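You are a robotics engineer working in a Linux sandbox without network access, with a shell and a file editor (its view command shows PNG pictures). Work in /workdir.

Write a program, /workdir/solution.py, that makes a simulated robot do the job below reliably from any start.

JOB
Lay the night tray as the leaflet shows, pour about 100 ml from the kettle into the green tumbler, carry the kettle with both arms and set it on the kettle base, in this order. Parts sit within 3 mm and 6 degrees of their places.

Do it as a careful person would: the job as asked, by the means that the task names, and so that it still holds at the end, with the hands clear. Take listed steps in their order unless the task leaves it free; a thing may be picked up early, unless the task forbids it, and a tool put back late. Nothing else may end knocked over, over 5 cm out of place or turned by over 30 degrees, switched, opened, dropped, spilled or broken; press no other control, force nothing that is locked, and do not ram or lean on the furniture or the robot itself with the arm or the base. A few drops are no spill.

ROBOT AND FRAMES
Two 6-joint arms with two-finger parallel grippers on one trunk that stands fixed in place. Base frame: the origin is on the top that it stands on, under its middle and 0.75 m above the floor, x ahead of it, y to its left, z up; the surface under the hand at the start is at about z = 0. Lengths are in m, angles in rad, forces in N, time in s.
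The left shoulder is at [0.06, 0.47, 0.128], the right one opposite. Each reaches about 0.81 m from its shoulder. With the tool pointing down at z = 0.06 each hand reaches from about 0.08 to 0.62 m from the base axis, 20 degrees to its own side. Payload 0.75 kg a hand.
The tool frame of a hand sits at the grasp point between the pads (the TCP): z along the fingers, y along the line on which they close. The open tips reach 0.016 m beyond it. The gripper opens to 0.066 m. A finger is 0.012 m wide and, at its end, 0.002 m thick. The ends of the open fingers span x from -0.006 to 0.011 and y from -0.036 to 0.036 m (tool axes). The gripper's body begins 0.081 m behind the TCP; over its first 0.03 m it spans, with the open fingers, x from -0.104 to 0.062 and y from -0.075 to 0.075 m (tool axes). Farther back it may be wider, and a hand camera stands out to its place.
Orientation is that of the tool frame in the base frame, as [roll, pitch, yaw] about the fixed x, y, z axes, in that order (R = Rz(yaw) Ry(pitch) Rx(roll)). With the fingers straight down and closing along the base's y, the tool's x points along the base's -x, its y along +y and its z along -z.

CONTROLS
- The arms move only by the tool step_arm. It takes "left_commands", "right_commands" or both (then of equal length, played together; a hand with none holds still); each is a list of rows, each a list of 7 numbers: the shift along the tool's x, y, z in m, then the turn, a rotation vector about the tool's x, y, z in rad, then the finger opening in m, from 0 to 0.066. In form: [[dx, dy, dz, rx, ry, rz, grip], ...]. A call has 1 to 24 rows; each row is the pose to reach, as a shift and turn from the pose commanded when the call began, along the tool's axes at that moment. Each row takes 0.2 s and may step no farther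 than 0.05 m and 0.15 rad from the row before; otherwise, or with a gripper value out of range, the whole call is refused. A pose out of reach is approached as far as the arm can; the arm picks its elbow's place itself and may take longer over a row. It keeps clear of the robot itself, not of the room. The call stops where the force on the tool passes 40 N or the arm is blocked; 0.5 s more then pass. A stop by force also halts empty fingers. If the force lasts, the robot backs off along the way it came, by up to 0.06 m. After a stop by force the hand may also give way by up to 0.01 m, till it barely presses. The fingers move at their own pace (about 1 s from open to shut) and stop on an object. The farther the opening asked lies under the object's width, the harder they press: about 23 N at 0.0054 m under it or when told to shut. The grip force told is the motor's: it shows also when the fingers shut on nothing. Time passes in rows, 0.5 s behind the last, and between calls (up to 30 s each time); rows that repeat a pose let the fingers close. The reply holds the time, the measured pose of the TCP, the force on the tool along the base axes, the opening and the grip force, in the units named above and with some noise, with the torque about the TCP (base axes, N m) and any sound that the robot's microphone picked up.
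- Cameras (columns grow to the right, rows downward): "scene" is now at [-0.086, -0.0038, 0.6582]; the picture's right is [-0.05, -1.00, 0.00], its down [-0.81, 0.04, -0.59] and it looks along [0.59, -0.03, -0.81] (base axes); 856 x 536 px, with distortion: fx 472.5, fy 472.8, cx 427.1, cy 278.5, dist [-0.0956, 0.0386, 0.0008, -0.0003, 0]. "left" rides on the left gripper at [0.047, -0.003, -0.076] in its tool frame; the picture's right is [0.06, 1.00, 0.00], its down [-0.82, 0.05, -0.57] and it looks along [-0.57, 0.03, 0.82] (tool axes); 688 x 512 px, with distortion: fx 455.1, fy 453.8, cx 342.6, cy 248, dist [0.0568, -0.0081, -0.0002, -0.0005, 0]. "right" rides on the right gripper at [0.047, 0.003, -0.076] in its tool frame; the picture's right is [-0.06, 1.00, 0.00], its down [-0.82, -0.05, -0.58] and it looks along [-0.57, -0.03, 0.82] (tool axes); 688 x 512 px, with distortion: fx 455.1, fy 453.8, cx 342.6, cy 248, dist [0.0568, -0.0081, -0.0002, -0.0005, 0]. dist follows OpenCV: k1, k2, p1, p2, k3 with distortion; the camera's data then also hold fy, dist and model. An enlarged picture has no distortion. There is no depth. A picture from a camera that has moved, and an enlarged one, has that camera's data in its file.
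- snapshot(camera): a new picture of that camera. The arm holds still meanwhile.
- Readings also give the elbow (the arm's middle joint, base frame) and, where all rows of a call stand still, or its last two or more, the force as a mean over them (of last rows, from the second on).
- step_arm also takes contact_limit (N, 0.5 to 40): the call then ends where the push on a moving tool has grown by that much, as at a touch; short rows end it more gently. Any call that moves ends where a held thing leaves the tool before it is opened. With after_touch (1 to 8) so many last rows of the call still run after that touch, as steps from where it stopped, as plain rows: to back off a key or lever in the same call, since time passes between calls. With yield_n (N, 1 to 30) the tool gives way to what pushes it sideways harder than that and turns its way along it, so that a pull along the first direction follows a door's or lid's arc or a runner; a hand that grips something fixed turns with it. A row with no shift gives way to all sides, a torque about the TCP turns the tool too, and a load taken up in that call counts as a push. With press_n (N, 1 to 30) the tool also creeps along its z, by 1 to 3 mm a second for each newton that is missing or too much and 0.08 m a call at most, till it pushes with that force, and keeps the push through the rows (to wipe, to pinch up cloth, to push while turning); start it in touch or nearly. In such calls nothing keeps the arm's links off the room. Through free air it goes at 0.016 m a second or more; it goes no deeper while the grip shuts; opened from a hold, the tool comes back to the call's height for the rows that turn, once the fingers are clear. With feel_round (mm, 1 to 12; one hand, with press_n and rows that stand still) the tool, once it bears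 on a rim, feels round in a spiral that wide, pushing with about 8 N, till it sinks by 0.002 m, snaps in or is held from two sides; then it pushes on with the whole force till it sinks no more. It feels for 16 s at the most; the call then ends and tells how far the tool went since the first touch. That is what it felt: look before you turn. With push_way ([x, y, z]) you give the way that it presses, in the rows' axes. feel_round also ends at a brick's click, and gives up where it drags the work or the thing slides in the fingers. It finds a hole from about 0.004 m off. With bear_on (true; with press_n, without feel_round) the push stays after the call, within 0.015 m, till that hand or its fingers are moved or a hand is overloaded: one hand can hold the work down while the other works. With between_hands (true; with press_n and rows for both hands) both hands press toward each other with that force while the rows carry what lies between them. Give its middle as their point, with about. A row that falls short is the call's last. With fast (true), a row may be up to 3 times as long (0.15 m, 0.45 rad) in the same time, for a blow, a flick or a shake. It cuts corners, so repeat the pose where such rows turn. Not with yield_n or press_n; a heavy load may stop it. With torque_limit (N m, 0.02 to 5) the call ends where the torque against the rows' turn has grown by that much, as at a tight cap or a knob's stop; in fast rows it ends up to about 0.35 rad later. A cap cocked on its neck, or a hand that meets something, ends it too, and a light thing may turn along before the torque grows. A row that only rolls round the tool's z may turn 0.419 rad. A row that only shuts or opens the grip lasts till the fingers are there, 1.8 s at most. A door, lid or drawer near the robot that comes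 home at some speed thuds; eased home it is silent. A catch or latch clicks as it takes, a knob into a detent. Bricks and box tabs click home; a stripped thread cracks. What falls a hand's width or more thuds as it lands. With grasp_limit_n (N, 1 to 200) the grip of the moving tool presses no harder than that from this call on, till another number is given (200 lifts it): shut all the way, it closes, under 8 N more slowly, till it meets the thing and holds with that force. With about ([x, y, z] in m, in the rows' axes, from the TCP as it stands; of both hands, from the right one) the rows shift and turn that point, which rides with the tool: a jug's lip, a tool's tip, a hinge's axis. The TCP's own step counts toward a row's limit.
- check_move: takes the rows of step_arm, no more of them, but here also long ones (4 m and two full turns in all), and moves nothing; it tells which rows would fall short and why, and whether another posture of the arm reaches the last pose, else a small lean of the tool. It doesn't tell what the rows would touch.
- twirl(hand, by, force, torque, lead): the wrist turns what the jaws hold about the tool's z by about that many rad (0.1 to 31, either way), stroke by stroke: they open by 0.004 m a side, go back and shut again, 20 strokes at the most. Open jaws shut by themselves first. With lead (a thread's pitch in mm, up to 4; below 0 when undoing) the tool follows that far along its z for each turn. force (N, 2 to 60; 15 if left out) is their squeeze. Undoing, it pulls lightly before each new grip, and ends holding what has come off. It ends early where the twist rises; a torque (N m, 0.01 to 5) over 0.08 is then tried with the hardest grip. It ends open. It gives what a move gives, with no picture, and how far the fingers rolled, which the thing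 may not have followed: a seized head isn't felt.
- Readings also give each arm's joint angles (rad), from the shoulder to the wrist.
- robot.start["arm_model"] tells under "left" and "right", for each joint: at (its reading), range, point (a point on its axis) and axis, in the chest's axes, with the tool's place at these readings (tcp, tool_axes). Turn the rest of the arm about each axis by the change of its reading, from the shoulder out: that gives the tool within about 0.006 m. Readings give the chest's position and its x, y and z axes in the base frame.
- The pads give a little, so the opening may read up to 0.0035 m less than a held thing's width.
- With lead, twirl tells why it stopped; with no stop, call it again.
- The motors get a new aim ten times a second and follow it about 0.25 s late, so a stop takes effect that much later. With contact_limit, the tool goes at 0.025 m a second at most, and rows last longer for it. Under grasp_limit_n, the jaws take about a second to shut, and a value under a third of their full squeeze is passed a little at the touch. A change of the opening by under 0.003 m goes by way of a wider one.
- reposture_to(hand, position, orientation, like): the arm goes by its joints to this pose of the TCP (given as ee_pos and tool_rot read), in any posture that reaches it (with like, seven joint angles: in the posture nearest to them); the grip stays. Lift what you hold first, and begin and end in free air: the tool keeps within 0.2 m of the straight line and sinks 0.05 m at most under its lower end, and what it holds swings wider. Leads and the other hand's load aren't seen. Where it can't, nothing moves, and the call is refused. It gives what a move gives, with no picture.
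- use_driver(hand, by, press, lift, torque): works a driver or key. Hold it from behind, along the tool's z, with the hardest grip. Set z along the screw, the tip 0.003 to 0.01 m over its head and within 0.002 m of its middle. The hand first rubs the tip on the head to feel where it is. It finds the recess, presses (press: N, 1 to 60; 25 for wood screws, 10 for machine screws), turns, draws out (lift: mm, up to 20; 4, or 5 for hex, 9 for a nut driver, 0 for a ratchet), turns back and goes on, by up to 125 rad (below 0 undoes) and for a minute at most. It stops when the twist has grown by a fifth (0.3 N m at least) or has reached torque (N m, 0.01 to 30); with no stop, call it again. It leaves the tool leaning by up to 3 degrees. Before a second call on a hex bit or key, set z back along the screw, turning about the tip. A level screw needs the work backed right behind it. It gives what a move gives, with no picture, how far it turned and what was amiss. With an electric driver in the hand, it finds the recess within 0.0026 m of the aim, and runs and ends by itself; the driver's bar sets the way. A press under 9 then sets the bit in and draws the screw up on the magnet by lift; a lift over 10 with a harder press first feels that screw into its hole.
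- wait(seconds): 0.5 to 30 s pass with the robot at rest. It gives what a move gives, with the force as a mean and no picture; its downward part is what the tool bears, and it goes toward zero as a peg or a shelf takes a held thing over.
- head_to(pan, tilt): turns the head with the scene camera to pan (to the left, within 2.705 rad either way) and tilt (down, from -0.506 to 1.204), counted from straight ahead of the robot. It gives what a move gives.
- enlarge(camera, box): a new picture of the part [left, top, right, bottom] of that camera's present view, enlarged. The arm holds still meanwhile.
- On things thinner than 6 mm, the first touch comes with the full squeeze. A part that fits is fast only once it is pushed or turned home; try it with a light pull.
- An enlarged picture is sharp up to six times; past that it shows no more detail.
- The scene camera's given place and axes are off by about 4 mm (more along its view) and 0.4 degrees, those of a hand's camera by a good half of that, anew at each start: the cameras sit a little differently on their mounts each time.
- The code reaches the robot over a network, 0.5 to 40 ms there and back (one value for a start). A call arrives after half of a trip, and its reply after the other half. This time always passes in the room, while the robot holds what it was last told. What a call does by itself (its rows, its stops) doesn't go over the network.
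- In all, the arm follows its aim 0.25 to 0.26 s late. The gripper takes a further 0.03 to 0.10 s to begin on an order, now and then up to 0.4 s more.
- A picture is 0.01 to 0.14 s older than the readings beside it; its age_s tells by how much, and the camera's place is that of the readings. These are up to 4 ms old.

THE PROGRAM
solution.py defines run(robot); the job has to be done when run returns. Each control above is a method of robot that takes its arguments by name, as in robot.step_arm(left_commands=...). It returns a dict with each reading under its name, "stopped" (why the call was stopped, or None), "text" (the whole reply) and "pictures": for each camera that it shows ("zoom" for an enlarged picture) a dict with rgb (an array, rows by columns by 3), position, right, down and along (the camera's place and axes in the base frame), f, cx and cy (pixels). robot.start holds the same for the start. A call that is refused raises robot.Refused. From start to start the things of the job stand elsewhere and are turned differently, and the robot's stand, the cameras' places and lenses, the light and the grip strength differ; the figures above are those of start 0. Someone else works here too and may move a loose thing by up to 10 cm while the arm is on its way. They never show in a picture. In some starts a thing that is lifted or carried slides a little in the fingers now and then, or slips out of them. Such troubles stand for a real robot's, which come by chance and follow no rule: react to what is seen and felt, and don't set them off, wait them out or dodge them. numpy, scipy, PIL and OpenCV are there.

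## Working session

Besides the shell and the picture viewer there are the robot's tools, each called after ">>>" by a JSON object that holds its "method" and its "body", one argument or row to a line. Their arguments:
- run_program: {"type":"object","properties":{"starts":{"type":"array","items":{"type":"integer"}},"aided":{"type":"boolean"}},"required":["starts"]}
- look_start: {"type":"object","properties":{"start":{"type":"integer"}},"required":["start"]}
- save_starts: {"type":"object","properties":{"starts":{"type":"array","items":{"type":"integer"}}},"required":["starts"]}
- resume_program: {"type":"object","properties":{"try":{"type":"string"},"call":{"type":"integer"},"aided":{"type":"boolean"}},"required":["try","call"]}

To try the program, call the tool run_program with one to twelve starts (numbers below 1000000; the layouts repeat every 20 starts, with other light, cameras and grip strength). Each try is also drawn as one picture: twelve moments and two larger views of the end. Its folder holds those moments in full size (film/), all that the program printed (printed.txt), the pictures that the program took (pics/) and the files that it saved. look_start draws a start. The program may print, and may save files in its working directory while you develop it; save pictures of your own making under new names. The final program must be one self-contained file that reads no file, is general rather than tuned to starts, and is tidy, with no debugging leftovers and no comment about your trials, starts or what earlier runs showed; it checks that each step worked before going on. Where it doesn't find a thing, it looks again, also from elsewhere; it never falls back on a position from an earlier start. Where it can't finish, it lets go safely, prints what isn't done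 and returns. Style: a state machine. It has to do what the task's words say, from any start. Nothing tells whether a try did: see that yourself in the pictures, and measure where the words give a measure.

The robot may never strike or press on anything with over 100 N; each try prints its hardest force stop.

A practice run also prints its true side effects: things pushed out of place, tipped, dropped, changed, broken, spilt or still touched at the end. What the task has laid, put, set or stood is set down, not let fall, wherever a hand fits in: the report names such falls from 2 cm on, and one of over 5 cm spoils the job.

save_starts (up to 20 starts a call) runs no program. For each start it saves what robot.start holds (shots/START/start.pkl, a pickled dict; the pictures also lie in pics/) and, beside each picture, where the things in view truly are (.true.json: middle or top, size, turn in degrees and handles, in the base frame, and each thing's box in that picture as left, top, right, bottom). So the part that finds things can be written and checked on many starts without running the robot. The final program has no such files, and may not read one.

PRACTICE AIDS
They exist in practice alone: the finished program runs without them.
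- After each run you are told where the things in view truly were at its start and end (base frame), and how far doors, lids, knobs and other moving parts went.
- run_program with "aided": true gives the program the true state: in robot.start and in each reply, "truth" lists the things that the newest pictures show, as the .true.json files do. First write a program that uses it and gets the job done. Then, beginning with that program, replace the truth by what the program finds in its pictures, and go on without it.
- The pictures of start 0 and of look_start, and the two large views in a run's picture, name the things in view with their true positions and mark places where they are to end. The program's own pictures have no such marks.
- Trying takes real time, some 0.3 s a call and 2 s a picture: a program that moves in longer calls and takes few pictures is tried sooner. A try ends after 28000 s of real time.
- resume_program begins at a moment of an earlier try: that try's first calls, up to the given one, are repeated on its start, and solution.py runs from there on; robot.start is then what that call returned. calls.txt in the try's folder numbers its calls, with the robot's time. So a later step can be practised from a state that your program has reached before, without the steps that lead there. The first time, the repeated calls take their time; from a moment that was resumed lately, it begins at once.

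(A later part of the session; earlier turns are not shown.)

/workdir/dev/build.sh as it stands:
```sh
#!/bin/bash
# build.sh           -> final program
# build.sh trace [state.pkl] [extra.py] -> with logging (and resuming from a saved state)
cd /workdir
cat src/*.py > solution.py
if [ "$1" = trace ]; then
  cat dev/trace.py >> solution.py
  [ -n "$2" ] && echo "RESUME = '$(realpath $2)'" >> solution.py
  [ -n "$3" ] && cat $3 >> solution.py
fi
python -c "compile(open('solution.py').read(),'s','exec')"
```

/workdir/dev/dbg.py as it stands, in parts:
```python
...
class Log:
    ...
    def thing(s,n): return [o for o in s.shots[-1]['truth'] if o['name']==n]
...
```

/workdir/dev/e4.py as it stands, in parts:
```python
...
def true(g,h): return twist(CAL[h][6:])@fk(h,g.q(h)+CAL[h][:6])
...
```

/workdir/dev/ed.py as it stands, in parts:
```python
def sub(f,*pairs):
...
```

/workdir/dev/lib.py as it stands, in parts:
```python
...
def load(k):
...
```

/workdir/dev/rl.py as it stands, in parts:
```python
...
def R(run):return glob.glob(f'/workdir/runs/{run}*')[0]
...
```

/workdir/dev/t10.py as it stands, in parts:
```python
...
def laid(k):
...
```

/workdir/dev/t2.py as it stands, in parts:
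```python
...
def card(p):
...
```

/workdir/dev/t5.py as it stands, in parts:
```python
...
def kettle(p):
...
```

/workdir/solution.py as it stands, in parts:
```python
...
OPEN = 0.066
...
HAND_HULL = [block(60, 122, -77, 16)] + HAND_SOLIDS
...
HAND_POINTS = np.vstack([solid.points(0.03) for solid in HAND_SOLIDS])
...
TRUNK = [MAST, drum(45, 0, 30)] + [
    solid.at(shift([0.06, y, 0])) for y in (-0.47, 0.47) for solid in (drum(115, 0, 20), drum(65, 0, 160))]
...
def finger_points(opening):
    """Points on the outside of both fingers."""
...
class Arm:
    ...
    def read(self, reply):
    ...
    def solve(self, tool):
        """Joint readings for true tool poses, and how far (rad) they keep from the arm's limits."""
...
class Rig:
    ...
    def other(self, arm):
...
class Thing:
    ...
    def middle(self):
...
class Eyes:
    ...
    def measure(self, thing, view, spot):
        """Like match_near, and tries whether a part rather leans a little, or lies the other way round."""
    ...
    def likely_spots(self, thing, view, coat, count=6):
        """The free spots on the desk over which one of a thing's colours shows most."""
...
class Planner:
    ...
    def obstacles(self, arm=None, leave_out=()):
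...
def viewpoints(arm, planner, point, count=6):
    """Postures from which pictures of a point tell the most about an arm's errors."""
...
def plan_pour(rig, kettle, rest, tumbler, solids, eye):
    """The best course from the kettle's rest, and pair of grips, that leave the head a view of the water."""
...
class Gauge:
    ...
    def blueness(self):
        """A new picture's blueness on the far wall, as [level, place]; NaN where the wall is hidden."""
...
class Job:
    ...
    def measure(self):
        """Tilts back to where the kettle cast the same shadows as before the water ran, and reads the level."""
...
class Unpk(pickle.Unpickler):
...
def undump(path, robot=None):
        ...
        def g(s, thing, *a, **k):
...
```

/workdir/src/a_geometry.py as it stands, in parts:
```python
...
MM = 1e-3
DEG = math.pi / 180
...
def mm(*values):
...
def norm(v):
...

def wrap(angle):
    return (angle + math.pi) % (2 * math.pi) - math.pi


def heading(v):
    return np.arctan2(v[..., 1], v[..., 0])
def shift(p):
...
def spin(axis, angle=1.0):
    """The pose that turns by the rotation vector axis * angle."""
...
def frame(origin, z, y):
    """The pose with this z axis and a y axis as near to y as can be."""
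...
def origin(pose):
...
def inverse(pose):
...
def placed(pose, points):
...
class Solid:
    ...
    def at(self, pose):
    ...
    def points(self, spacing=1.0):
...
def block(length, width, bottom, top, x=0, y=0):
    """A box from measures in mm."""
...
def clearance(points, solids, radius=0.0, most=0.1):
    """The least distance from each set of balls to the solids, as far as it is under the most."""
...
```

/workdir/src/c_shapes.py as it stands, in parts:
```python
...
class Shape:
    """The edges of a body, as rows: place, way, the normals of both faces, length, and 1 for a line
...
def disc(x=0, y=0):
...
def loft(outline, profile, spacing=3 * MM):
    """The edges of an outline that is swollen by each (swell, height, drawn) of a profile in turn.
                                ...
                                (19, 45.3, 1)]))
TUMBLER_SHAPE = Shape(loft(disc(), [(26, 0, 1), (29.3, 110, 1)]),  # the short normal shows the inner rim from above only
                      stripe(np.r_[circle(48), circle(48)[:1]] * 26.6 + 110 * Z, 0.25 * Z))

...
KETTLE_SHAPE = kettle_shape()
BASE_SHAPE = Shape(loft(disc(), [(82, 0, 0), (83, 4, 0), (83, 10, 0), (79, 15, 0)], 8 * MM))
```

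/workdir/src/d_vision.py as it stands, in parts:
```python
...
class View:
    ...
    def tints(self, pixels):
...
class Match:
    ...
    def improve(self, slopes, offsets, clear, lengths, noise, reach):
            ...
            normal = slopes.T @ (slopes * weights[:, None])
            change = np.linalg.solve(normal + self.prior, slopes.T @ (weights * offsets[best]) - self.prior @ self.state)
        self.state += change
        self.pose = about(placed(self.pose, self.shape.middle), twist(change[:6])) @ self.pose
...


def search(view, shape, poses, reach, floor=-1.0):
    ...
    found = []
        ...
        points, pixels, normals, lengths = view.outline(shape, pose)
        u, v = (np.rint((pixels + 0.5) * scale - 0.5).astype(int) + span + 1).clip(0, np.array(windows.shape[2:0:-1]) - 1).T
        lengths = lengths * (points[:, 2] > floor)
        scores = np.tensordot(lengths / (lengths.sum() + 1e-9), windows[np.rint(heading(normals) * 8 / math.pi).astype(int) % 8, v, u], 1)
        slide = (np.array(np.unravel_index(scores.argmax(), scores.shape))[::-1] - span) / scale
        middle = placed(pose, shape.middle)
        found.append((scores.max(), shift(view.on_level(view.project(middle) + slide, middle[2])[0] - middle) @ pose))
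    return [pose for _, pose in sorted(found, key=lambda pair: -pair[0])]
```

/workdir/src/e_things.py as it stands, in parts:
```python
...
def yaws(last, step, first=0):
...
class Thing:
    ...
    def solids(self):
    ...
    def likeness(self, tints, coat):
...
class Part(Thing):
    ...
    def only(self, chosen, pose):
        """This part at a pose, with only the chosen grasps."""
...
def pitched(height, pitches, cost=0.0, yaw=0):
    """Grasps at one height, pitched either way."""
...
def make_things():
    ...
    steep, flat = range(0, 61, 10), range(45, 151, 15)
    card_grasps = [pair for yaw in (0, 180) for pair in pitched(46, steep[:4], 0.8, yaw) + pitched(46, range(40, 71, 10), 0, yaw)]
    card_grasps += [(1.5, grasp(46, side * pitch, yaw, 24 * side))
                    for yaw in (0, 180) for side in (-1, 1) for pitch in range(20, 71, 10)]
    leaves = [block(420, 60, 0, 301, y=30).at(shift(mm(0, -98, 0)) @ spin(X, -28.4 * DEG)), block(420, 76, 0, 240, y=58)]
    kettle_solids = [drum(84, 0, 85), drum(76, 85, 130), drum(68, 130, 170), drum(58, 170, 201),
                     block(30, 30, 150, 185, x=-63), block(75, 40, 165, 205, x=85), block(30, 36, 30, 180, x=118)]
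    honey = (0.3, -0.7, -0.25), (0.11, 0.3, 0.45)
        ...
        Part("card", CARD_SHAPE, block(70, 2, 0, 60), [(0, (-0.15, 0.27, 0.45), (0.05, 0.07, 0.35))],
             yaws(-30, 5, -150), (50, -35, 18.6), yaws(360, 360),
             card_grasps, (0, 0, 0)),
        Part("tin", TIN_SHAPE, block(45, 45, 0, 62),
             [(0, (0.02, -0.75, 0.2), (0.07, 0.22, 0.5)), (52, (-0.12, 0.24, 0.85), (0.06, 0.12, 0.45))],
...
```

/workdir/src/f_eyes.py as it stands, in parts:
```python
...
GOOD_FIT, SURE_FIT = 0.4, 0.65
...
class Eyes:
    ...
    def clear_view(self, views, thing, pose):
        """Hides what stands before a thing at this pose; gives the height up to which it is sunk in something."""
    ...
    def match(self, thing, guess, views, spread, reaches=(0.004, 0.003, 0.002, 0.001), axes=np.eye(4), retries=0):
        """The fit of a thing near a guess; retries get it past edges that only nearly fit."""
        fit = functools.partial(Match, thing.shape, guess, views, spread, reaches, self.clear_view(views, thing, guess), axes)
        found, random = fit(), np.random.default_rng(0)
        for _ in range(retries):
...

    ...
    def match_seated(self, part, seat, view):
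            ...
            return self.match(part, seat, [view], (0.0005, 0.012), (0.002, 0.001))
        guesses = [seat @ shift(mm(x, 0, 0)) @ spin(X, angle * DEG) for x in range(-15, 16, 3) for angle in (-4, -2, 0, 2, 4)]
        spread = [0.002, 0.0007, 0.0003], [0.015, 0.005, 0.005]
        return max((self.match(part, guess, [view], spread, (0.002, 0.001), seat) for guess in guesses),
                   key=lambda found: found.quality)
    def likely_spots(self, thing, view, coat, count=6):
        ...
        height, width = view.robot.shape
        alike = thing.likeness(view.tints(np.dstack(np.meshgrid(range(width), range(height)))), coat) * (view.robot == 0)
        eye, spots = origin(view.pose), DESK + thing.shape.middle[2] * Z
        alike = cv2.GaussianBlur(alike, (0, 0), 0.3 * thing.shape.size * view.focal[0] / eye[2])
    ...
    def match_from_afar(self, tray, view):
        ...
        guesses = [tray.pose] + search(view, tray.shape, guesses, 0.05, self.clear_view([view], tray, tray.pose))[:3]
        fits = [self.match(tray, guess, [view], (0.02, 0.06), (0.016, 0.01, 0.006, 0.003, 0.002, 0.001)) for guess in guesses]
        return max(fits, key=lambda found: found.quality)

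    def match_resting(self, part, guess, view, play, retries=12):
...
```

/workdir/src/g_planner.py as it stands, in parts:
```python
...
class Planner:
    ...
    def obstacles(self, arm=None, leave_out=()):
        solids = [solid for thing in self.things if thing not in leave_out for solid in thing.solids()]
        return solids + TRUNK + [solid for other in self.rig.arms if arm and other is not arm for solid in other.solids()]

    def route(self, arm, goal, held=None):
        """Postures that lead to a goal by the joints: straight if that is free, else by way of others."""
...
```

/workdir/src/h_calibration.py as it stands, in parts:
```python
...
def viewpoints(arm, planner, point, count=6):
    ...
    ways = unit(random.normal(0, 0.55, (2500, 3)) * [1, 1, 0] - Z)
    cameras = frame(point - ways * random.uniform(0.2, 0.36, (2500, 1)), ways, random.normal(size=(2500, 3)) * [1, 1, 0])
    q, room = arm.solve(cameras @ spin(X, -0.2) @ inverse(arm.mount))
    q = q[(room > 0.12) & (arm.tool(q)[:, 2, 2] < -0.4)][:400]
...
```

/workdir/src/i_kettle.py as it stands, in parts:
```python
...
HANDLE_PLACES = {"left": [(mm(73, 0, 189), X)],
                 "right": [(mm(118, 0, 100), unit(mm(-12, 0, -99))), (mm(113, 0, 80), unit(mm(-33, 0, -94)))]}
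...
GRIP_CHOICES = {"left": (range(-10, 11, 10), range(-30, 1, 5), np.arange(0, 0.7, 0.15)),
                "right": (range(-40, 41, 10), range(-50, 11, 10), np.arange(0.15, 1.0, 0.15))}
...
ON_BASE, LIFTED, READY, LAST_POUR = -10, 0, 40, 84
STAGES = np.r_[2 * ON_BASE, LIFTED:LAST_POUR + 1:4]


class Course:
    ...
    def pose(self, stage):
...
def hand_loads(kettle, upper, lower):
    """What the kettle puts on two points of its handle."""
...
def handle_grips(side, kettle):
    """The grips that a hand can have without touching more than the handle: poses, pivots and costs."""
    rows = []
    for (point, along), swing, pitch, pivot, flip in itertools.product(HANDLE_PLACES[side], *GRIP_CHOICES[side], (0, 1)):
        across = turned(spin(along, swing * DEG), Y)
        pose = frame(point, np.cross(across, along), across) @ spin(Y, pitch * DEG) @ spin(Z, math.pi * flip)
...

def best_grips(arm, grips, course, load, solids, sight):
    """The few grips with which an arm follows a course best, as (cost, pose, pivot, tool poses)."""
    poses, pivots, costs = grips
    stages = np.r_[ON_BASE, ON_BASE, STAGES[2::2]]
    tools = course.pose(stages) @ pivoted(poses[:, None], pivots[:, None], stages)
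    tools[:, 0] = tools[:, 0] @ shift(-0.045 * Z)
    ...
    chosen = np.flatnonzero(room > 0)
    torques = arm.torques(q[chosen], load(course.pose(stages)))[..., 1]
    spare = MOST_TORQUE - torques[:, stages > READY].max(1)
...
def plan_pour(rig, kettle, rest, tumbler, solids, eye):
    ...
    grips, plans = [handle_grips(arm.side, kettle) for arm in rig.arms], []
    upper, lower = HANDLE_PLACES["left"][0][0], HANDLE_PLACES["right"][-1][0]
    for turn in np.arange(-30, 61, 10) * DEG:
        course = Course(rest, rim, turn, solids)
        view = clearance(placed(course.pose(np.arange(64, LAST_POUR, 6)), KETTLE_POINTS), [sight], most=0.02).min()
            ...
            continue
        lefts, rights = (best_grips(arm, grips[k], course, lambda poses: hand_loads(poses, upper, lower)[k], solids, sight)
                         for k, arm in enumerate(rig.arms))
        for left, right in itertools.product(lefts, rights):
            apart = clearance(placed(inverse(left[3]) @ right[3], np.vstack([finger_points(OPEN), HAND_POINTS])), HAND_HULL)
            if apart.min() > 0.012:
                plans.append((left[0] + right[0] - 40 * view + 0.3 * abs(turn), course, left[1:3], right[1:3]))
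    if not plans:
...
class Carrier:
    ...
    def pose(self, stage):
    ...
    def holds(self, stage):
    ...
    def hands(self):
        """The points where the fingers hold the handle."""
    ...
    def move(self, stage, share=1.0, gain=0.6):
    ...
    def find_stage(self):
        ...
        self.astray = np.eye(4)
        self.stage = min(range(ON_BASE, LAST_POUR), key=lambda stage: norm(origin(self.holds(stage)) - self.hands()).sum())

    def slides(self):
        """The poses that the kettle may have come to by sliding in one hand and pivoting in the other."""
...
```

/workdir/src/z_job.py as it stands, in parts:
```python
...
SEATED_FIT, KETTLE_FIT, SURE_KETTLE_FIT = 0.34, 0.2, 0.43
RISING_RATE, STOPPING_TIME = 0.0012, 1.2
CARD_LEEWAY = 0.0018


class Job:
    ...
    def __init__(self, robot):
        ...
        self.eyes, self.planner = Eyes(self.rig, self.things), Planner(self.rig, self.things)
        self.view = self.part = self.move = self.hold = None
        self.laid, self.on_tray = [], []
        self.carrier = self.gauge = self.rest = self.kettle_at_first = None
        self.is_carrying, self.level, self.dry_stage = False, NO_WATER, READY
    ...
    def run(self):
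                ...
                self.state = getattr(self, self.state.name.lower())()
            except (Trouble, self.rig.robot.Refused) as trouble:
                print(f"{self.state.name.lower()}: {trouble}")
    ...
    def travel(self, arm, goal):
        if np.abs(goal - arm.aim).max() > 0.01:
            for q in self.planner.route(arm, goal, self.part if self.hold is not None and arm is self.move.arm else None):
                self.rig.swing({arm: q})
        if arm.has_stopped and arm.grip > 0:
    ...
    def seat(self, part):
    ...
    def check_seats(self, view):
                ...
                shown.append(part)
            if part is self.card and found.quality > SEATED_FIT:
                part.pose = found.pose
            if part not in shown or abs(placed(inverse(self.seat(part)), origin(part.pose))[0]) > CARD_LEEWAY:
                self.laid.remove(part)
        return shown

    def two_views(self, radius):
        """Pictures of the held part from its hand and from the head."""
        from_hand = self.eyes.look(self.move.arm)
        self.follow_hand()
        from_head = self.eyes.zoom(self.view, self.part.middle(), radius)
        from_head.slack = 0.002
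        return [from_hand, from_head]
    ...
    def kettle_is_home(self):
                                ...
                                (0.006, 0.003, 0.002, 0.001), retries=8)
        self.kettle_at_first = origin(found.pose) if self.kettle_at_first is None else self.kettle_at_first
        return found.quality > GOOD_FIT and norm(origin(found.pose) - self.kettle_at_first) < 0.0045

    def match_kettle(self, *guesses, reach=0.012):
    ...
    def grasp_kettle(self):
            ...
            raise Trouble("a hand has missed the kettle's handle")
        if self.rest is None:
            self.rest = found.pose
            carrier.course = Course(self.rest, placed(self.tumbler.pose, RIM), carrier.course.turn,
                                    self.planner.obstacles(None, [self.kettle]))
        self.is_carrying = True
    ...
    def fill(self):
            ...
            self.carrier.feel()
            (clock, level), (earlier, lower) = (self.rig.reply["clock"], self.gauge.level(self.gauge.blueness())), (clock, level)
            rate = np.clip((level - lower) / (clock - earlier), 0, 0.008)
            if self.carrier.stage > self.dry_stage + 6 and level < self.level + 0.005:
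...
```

```bash
cd /workdir; cp -r src dev/src_021; cat dev/ed.py; cat > /tmp/e1.py <<'EOF'
exec(open('/workdir/dev/ed.py').read())
sub('a_geometry.py', '''def wrap(angle):
    return (angle + math.pi) % (2 * math.pi) - math.pi


''', '')
sub('c_shapes.py', '''BASE_SHAPE = Shape(loft(disc(), [(82, 0, 0), (83, 4, 0), (83, 10, 0), (79, 15, 0)], 8 * MM))
''', '\n\n',
'''TUMBLER_SHAPE = Shape(loft(disc(), [(26, 0, 1), (29.3, 110, 1)]),  # the short normal shows the inner rim from above only
''', '''# The short normal makes the inner rim show from above only.
TUMBLER_SHAPE = Shape(loft(disc(), [(26, 0, 1), (29.3, 110, 1)]),
''')
sub('d_vision.py',
'''            change = np.linalg.solve(normal + self.prior, slopes.T @ (weights * offsets[best]) - self.prior @ self.state)
''', '''            pull = slopes.T @ (weights * offsets[best]) - self.prior @ self.state
            change = np.linalg.solve(normal + self.prior, pull)
''',
'''        u, v = (np.rint((pixels + 0.5) * scale - 0.5).astype(int) + span + 1).clip(0, np.array(windows.shape[2:0:-1]) - 1).T
        lengths = lengths * (points[:, 2] > floor)
        scores = np.tensordot(lengths / (lengths.sum() + 1e-9), windows[np.rint(heading(normals) * 8 / math.pi).astype(int) % 8, v, u], 1)
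''', '''        cells = np.rint((pixels + 0.5) * scale - 0.5).astype(int) + span + 1
        u, v = cells.clip(0, np.array(windows.shape[2:0:-1]) - 1).T
        ways = np.rint(heading(normals) * 8 / math.pi).astype(int) % 8
        lengths = lengths * (points[:, 2] > floor)
        scores = np.tensordot(lengths / (lengths.sum() + 1e-9), windows[ways, v, u], 1)
''',
'''    return [pose for _, pose in sorted(found, key=lambda pair: -pair[0])]
''', '''    return [pose for _, pose in sorted(found, key=lambda pair: -pair[0])]


''')
sub('e_things.py',
'''    card_grasps = [pair for yaw in (0, 180) for pair in pitched(46, steep[:4], 0.8, yaw) + pitched(46, range(40, 71, 10), 0, yaw)]
''', '''    card_grasps = [pair for yaw in (0, 180)
                   for pair in pitched(46, steep[:4], 0.8, yaw) + pitched(46, range(40, 71, 10), 0, yaw)]
''',
'''    leaves = [block(420, 60, 0, 301, y=30).at(shift(mm(0, -98, 0)) @ spin(X, -28.4 * DEG)), block(420, 76, 0, 240, y=58)]
''', '''    leaves = [block(420, 60, 0, 301, y=30).at(shift(mm(0, -98, 0)) @ spin(X, -28.4 * DEG)),
              block(420, 76, 0, 240, y=58)]
''',
'''             yaws(-30, 5, -150), (50, -35, 18.6), yaws(360, 360),
             card_grasps, (0, 0, 0)),
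''', '''             yaws(-30, 5, -150), (50, -35, 18.6), yaws(360, 360), card_grasps, (0, 0, 0)),
''')
sub('f_eyes.py',
'''        fit = functools.partial(Match, thing.shape, guess, views, spread, reaches, self.clear_view(views, thing, guess), axes)
''', '''        floor = self.clear_view(views, thing, guess)
        fit = functools.partial(Match, thing.shape, guess, views, spread, reaches, floor, axes)
''',
'''        guesses = [seat @ shift(mm(x, 0, 0)) @ spin(X, angle * DEG) for x in range(-15, 16, 3) for angle in (-4, -2, 0, 2, 4)]
''', '''        guesses = [seat @ shift(mm(x, 0, 0)) @ spin(X, angle * DEG)
                   for x in range(-15, 16, 3) for angle in (-4, -2, 0, 2, 4)]
''',
'''        alike = thing.likeness(view.tints(np.dstack(np.meshgrid(range(width), range(height)))), coat) * (view.robot == 0)
''', '''        tints = view.tints(np.dstack(np.meshgrid(range(width), range(height))))
        alike = thing.likeness(tints, coat) * (view.robot == 0)
''',
'''        fits = [self.match(tray, guess, [view], (0.02, 0.06), (0.016, 0.01, 0.006, 0.003, 0.002, 0.001)) for guess in guesses]
        return max(fits, key=lambda found: found.quality)
''', '''        return max((self.match(tray, guess, [view], (0.02, 0.06), (0.016, 0.01, 0.006, 0.003, 0.002, 0.001))
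                    for guess in guesses), key=lambda found: found.quality)
''')
sub('g_planner.py',
'''        return solids + TRUNK + [solid for other in self.rig.arms if arm and other is not arm for solid in other.solids()]
''', '''        return solids + TRUNK + (self.rig.other(arm).solids() if arm else [])
''')
sub('h_calibration.py',
'''    cameras = frame(point - ways * random.uniform(0.2, 0.36, (2500, 1)), ways, random.normal(size=(2500, 3)) * [1, 1, 0])
''', '''    places = point - ways * random.uniform(0.2, 0.36, (2500, 1))
    cameras = frame(places, ways, random.normal(size=(2500, 3)) * [1, 1, 0])
''')
sub('i_kettle.py',
'''    rows = []
    for (point, along), swing, pitch, pivot, flip in itertools.product(HANDLE_PLACES[side], *GRIP_CHOICES[side], (0, 1)):
''', '''    rows, choices = [], itertools.product(HANDLE_PLACES[side], *GRIP_CHOICES[side], (0, 1))
    for (point, along), swing, pitch, pivot, flip in choices:
''',
'''    upper, lower = HANDLE_PLACES["left"][0][0], HANDLE_PLACES["right"][-1][0]
''', '''    upper, lower = HANDLE_PLACES["left"][0][0], HANDLE_PLACES["right"][-1][0]
    hand = np.vstack([finger_points(OPEN), HAND_POINTS])
''',
'''        lefts, rights = (best_grips(arm, grips[k], course, lambda poses: hand_loads(poses, upper, lower)[k], solids, sight)
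                         for k, arm in enumerate(rig.arms))
        for left, right in itertools.product(lefts, rights):
            apart = clearance(placed(inverse(left[3]) @ right[3], np.vstack([finger_points(OPEN), HAND_POINTS])), HAND_HULL)
            if apart.min() > 0.012:
''', '''        loads = hand_loads(course.pose(CHECKED_STAGES), upper, lower)
        lefts, rights = (best_grips(arm, grips[k], course, loads[k], solids, sight) for k, arm in enumerate(rig.arms))
        for left, right in itertools.product(lefts, rights):
            if clearance(placed(inverse(left[3]) @ right[3], hand), HAND_HULL).min() > 0.012:
''',
'''STAGES = np.r_[2 * ON_BASE, LIFTED:LAST_POUR + 1:4]
''', '''STAGES = np.r_[2 * ON_BASE, LIFTED:LAST_POUR + 1:4]
CHECKED_STAGES = np.r_[ON_BASE, ON_BASE, STAGES[2::2]]  # the first stands for the open hand before the handle
''',
'''def best_grips(arm, grips, course, load, solids, sight):''', '''def best_grips(arm, grips, course, loads, solids, sight):''',
'''    poses, pivots, costs = grips
    stages = np.r_[ON_BASE, ON_BASE, STAGES[2::2]]
''', '''    (poses, pivots, costs), stages = grips, CHECKED_STAGES
''',
'''load(course.pose(stages)))[..., 1]''', '''loads)[..., 1]''',
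'''        self.stage = min(range(ON_BASE, LAST_POUR), key=lambda stage: norm(origin(self.holds(stage)) - self.hands()).sum())
''', '''        self.stage = min(range(ON_BASE, LAST_POUR),
                         key=lambda stage: norm(origin(self.holds(stage)) - self.hands()).sum())
''')
sub('z_job.py',
'''            for q in self.planner.route(arm, goal, self.part if self.hold is not None and arm is self.move.arm else None):
''', '''            held = self.part if self.hold is not None and arm is self.move.arm else None
            for q in self.planner.route(arm, goal, held):
''',
'''            (clock, level), (earlier, lower) = (self.rig.reply["clock"], self.gauge.level(self.gauge.blueness())), (clock, level)
''', '''            earlier, lower = clock, level
            clock, level = self.rig.reply["clock"], self.gauge.level(self.gauge.blueness())
''',
'''CARD_LEEWAY = 0.0018
''', '''FIRST_CARD_LEEWAY, LAST_CARD_LEEWAY, KETTLE_LEEWAY = 0.0011, 0.0022, 0.003
''',
'''        self.view = self.part = self.move = self.hold = None
        self.laid, self.on_tray = [], []
''', '''        self.view = self.part = self.move = self.hold = self.goal = None
        self.laid, self.on_tray, self.card_leeway = [], [], FIRST_CARD_LEEWAY
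''',
'''            if part is self.card and found.quality > SEATED_FIT:
                part.pose = found.pose
            if part not in shown or abs(placed(inverse(self.seat(part)), origin(part.pose))[0]) > CARD_LEEWAY:
                self.laid.remove(part)
        return shown
''', '''            if part is self.card and found.quality > SEATED_FIT:
                part.pose = found.pose
            if part not in shown or part is self.card and not self.card_is_centred():
                self.laid.remove(part)
        return shown

    def card_is_centred(self):
        """Whether the card stands in the middle of its slot. Once it has passed, only a real shift fails it."""
        is_centred = abs(placed(inverse(self.seat(self.card)), origin(self.card.pose))[0]) < self.card_leeway
        self.card_leeway = LAST_CARD_LEEWAY if is_centred else min(self.card_leeway + 0.0002, LAST_CARD_LEEWAY)
        return is_centred
''',
'''        self.kettle_at_first = origin(found.pose) if self.kettle_at_first is None else self.kettle_at_first
        return found.quality > GOOD_FIT and norm(origin(found.pose) - self.kettle_at_first) < 0.0045
''', '''        if self.rest is None:
            self.kettle_at_first = origin(found.pose)
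        return found.quality > GOOD_FIT and norm(origin(found.pose) - self.kettle_at_first) < KETTLE_LEEWAY
''')
EOF
python /tmp/e1.py; dev/build.sh; awk 'length>120 {print FNR": "length}' solution.py; grep -n -B3 -A2 '^# -----' solution.py | head -120
```

```text
def sub(f,*pairs):
    p='/workdir/'+(f if '/' in f else 'src/'+f+('' if f.endswith('.py') else '.py'));s=open(p).read()
    for a,b in zip(pairs[::2],pairs[1::2]):
        assert s.count(a)==1,(s.count(a),a)
        s=s.replace(a,b)
    open(p,'w').write(s)
25-    """A step did not work out."""
26-
27-
28:# ---------------------------------------------------------------------------------- geometry
29-
30-def mm(*values):
--
190-    return least.reshape(points.shape[:-2]) - radius
191-
192-
193:# ---------------------------------------------------------------------------------- the arms
194-
195-UPPER_ARM, FOREARM, HAND = mm(59.55, 0, 300), 0.3, 0.1997
--
462-            if max(abs(arm.width - width) for arm, width in zip(arms, before)) < 0.0006:
463-                break
464-
465:# ---------------------------------------------------------------------------------- shapes
466-
467-class Shape:
--
597-KETTLE_SHAPE = kettle_shape()
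598-
599-
600:# ---------------------------------------------------------------------------------- pictures
601-
602-class View:
--
800-    return [pose for _, pose in sorted(found, key=lambda pair: -pair[0])]
801-
802-
803:# ---------------------------------------------------------------------------------- the things
804-
805-RACK = shift(mm(85, 40, 8))
--
958-             round_stances, (-75, 0, 5), yaws(360, 15),
959-             pitched(88, steep[:5]) + pitched(62, flat, 0.3) + pitched(28, flat[3:], 0.6), (0, 7, 0))]
960-
961:# ---------------------------------------------------------------------------------- looking
962-
963-GOOD_FIT, SURE_FIT = 0.4, 0.65
--
1181-                found = other
1182-        return found
1183-
1184:# ---------------------------------------------------------------------------------- planning
1185-
1186-BACK_OFF, LIFT = 0.055, 0.04
--
1356-                            goals[goal] @ part.turns[turn], goal < len(seats))
1357-        return best
1358-
1359:# ---------------------------------------------------------------------------------- calibrating
1360-
1361-ERROR_SPREADS = np.r_[np.full(6, 0.03), np.full(3, 0.007), np.full(3, 0.008), 0.002, 0.002, 0.004, np.full(3, 0.004)]
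--
1405-            (weighted @ slopes).sum(0) + prior, (weighted @ misses[..., None]).sum(0)[:, 0] - prior @ arm.errors)
1406-    return norm(misses[:, :3]).max()
1407-
1408:# ---------------------------------------------------------------------------------- carrying the kettle
1409-
1410-KETTLE_MIDDLE, KETTLE_WEIGHT, RIM = mm(3, 0, 80), 10.5, mm(0, 0, 110)
--
1647-            self.grips = inverse(seen) @ self.pose(self.stage) @ self.grips
1648-        self.grips[:, :3, 3] = places
1649-
1650:# ---------------------------------------------------------------------------------- the water
1651-
1652-WANTED_ML, LEAST_ML = 100, 88
--
1692-        above = LEVELS >= self.level_before
1693-        return LEVELS[above][np.cumsum(wet[above]).argmax()]
1694-
1695:# ---------------------------------------------------------------------------------- the job
1696-
1697-class State(enum.Enum):
```

```bash
cd /workdir; python - <<'EOF'
import glob
fs=sorted(glob.glob('src/*.py'))
for k,f in enumerate(fs):
    s=open(f).read().strip('\n')+'\n'
    open(f,'w').write(s+('\n\n' if k<len(fs)-1 else ''))
exec(open('/workdir/dev/ed.py').read())
sub('z_job.py','except (Trouble, self.rig.robot.Refused) as trouble:','except (Trouble, ValueError, self.rig.robot.Refused) as trouble:')
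EOF
dev/build.sh; python - <<'EOF'
import re
s=open('/workdir/solution.py').read()
print(len(s.splitlines()), len(re.findall(r'\n\n\n\n',s)), [m.start() for m in re.finditer(r'[^\n]\n\n?(def |class |# -----)',s)][:10])
for m in re.finditer(r'[^\n]\n\n?(def |class )',s): print(repr(s[m.start()-40:m.end()+30]))
EOF
ls shots/0 shots/0/pics; python - <<'EOF'
import json,glob,cv2,numpy as np
ims=[]
for n in range(20):
    d=json.load(open(glob.glob(f'/workdir/shots/{n}/pics/*scene*.true.json')[0]))
    L=d if isinstance(d,list) else d.get('things',d)
    o=[o for o in L if 'leaflet' in o['name']]
    im=cv2.imread(glob.glob(f'/workdir/shots/{n}/pics/*scene.png')[0])
    if o:
        l,t,r,b=[int(v) for v in o[0]['box']]; c=im[max(t,0):b,max(l,0):r]
    else: c=im
    c=cv2.resize(c,(380,260),interpolation=cv2.INTER_CUBIC); c=np.clip(c*(190/np.quantile(c,.8)),0,255).astype(np.uint8)
    cv2.putText(c,str(n),(330,24),0,.8,(0,0,255),2); ims.append(c)
cv2.imwrite('/workdir/v/a.png',np.vstack([np.hstack(ims[k:k+4]) for k in range(0,20,4)]))
EOF
```

```text
2357 0 [660, 19409, 26505, 88514]
'-------------------------------- geometry\n\ndef mm(*values):\n    return np.arr'
'---------------------------------- shapes\n\nclass Shape:\n    """The edges of a b'
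'-------------------------------- pictures\n\nclass View:\n    """A picture, the po'
'--------------------------------- the job\n\nclass State(enum.Enum):\n    """Each '
shots/0:
pics
start.pkl

shots/0/pics:
000_left.json
000_left.png
000_left.true.json
000_right.json
000_right.png
000_right.true.json
000_scene.json
000_scene.png
000_scene.true.json
```

View /workdir/v/a.png

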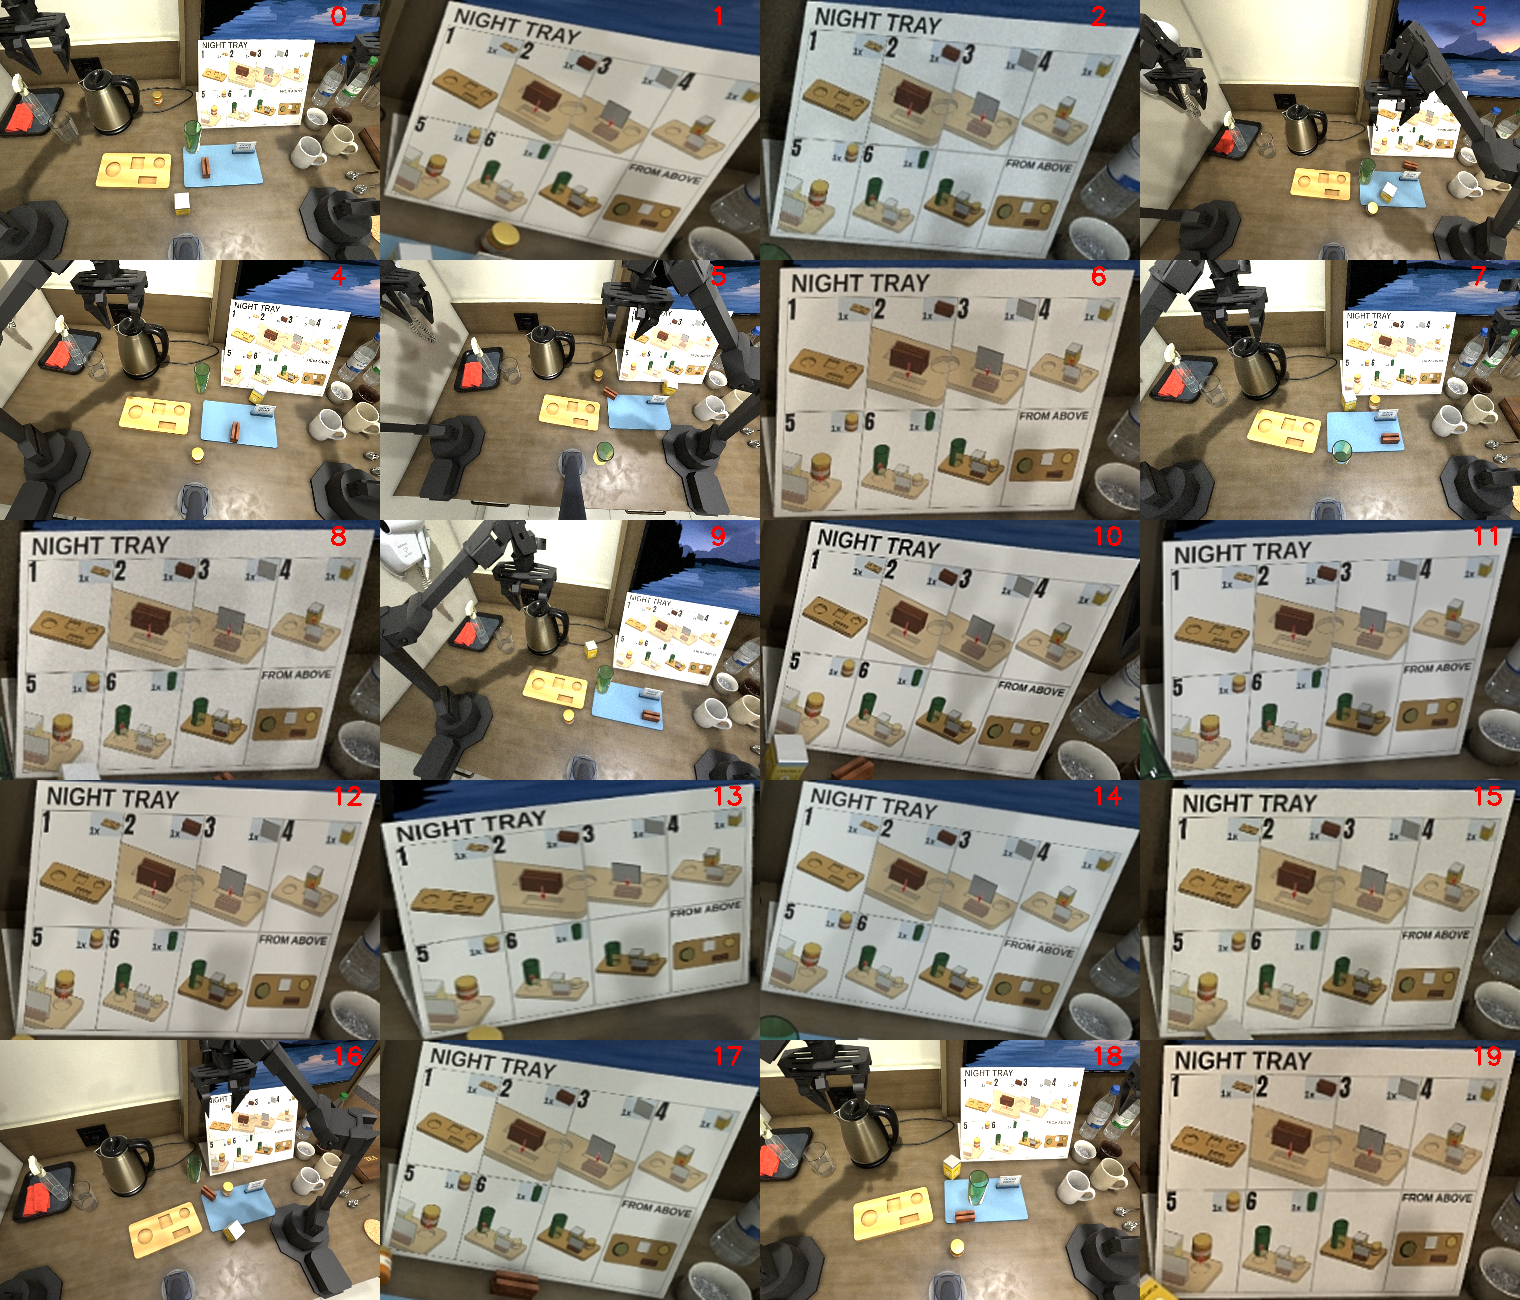

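```bash
cd /workdir; cat > /tmp/t.py <<'EOF'
exec(open('/workdir/dev/rl.py').read())
for run in ('021_start89','021_start71'):
    _,job=undump(sorted(glob.glob(R(run)+'/st/s*_reach_kettle.pkl'))[0])
    r=plan_pour(job.rig,job.kettle,job.kettle.pose,job.tumbler,job.planner.obstacles(None,[job.kettle]),origin(job.view.pose))
    print(r[0].turn/DEG,[(g[:3,3]*1e3,g[:3,2]*10,round(p,2)) for g,p in r[1:]])
    f=sorted(glob.glob(R(run)+'/st/f*_measure_tin.pkl'))[0]; eyes,thing,a,k=undump(f)
    m=eyes.measure(thing,*a,**k); print(m.quality,m.worth,placed(m.pose,thing.shape.middle)*1e3)
    print(len(viewpoints(job.rig.left,job.planner,job.tray.middle())), len(eyes.likely_spots(thing,job.view,0)))
    job.card_leeway=FIRST_CARD_LEEWAY; print(job.card_is_centred(),job.card_leeway)
EOF
python /tmp/t.py; grep -h -E "pour turn|measure tin" runs/021_start89/trace.txt runs/021_start71/trace.txt | cut -c1-220
dev/build.sh; tail -5 solution.py
```

```text
10.0 [(array([ 73.,   0., 189.]), array([ 0.9,  1.7, -9.8]), np.float64(0.0)), (array([113.,   0.,  80.]), array([-9.3,  3. , -2. ]), np.float64(-0.9))]
0.7837419846458754 0.6611806511755257 [467.9  42.4  31.1]
6 5
False 0.0013000000000000002
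40.0 [(array([ 73.,   0., 189.]), array([ 4.2,  0. , -9.1]), np.float64(0.3)), (array([113.,   0.,  80.]), array([-9.3,  3. , -2. ]), np.float64(-0.6))]
0.7864613476907782 0.6942668532249011 [ 263.7 -129.1   38.9]
6 3
True 0.0022
  14    measure tin q0.78 w0.66 seen304 (array([467.9,  42.4,  31.1]), 'lean0')
 232    pour turn10 [(array([ 73.,   0., 189.]), array([ 0.9,  1.7, -9.8]), np.float64(0.0)), (array([113.,   0.,  80.]), array([-9.3,  3. , -2. ]), np.float64(-0.9))]
  13    measure tin q0.79 w0.69 seen268 (array([ 263.7, -129.1,   38.9]), 'lean0')
 306    pour turn40 [(array([ 73.,   0., 189.]), array([ 4.2,  0. , -9.1]), np.float64(0.3)), (array([113.,   0.,  80.]), array([-9.3,  3. , -2. ]), np.float64(-0.6))]
 491    pour turn40 [(array([ 73.,   0., 189.]), array([ 4.2,  0. , -9.1]), np.float64(0.15)), (array([113.,   0.,  80.]), array([-9.3,  3. , -2. ]), np.float64(-0.6))]
        return State.DONE


def run(robot):
    Job(robot).run()
```

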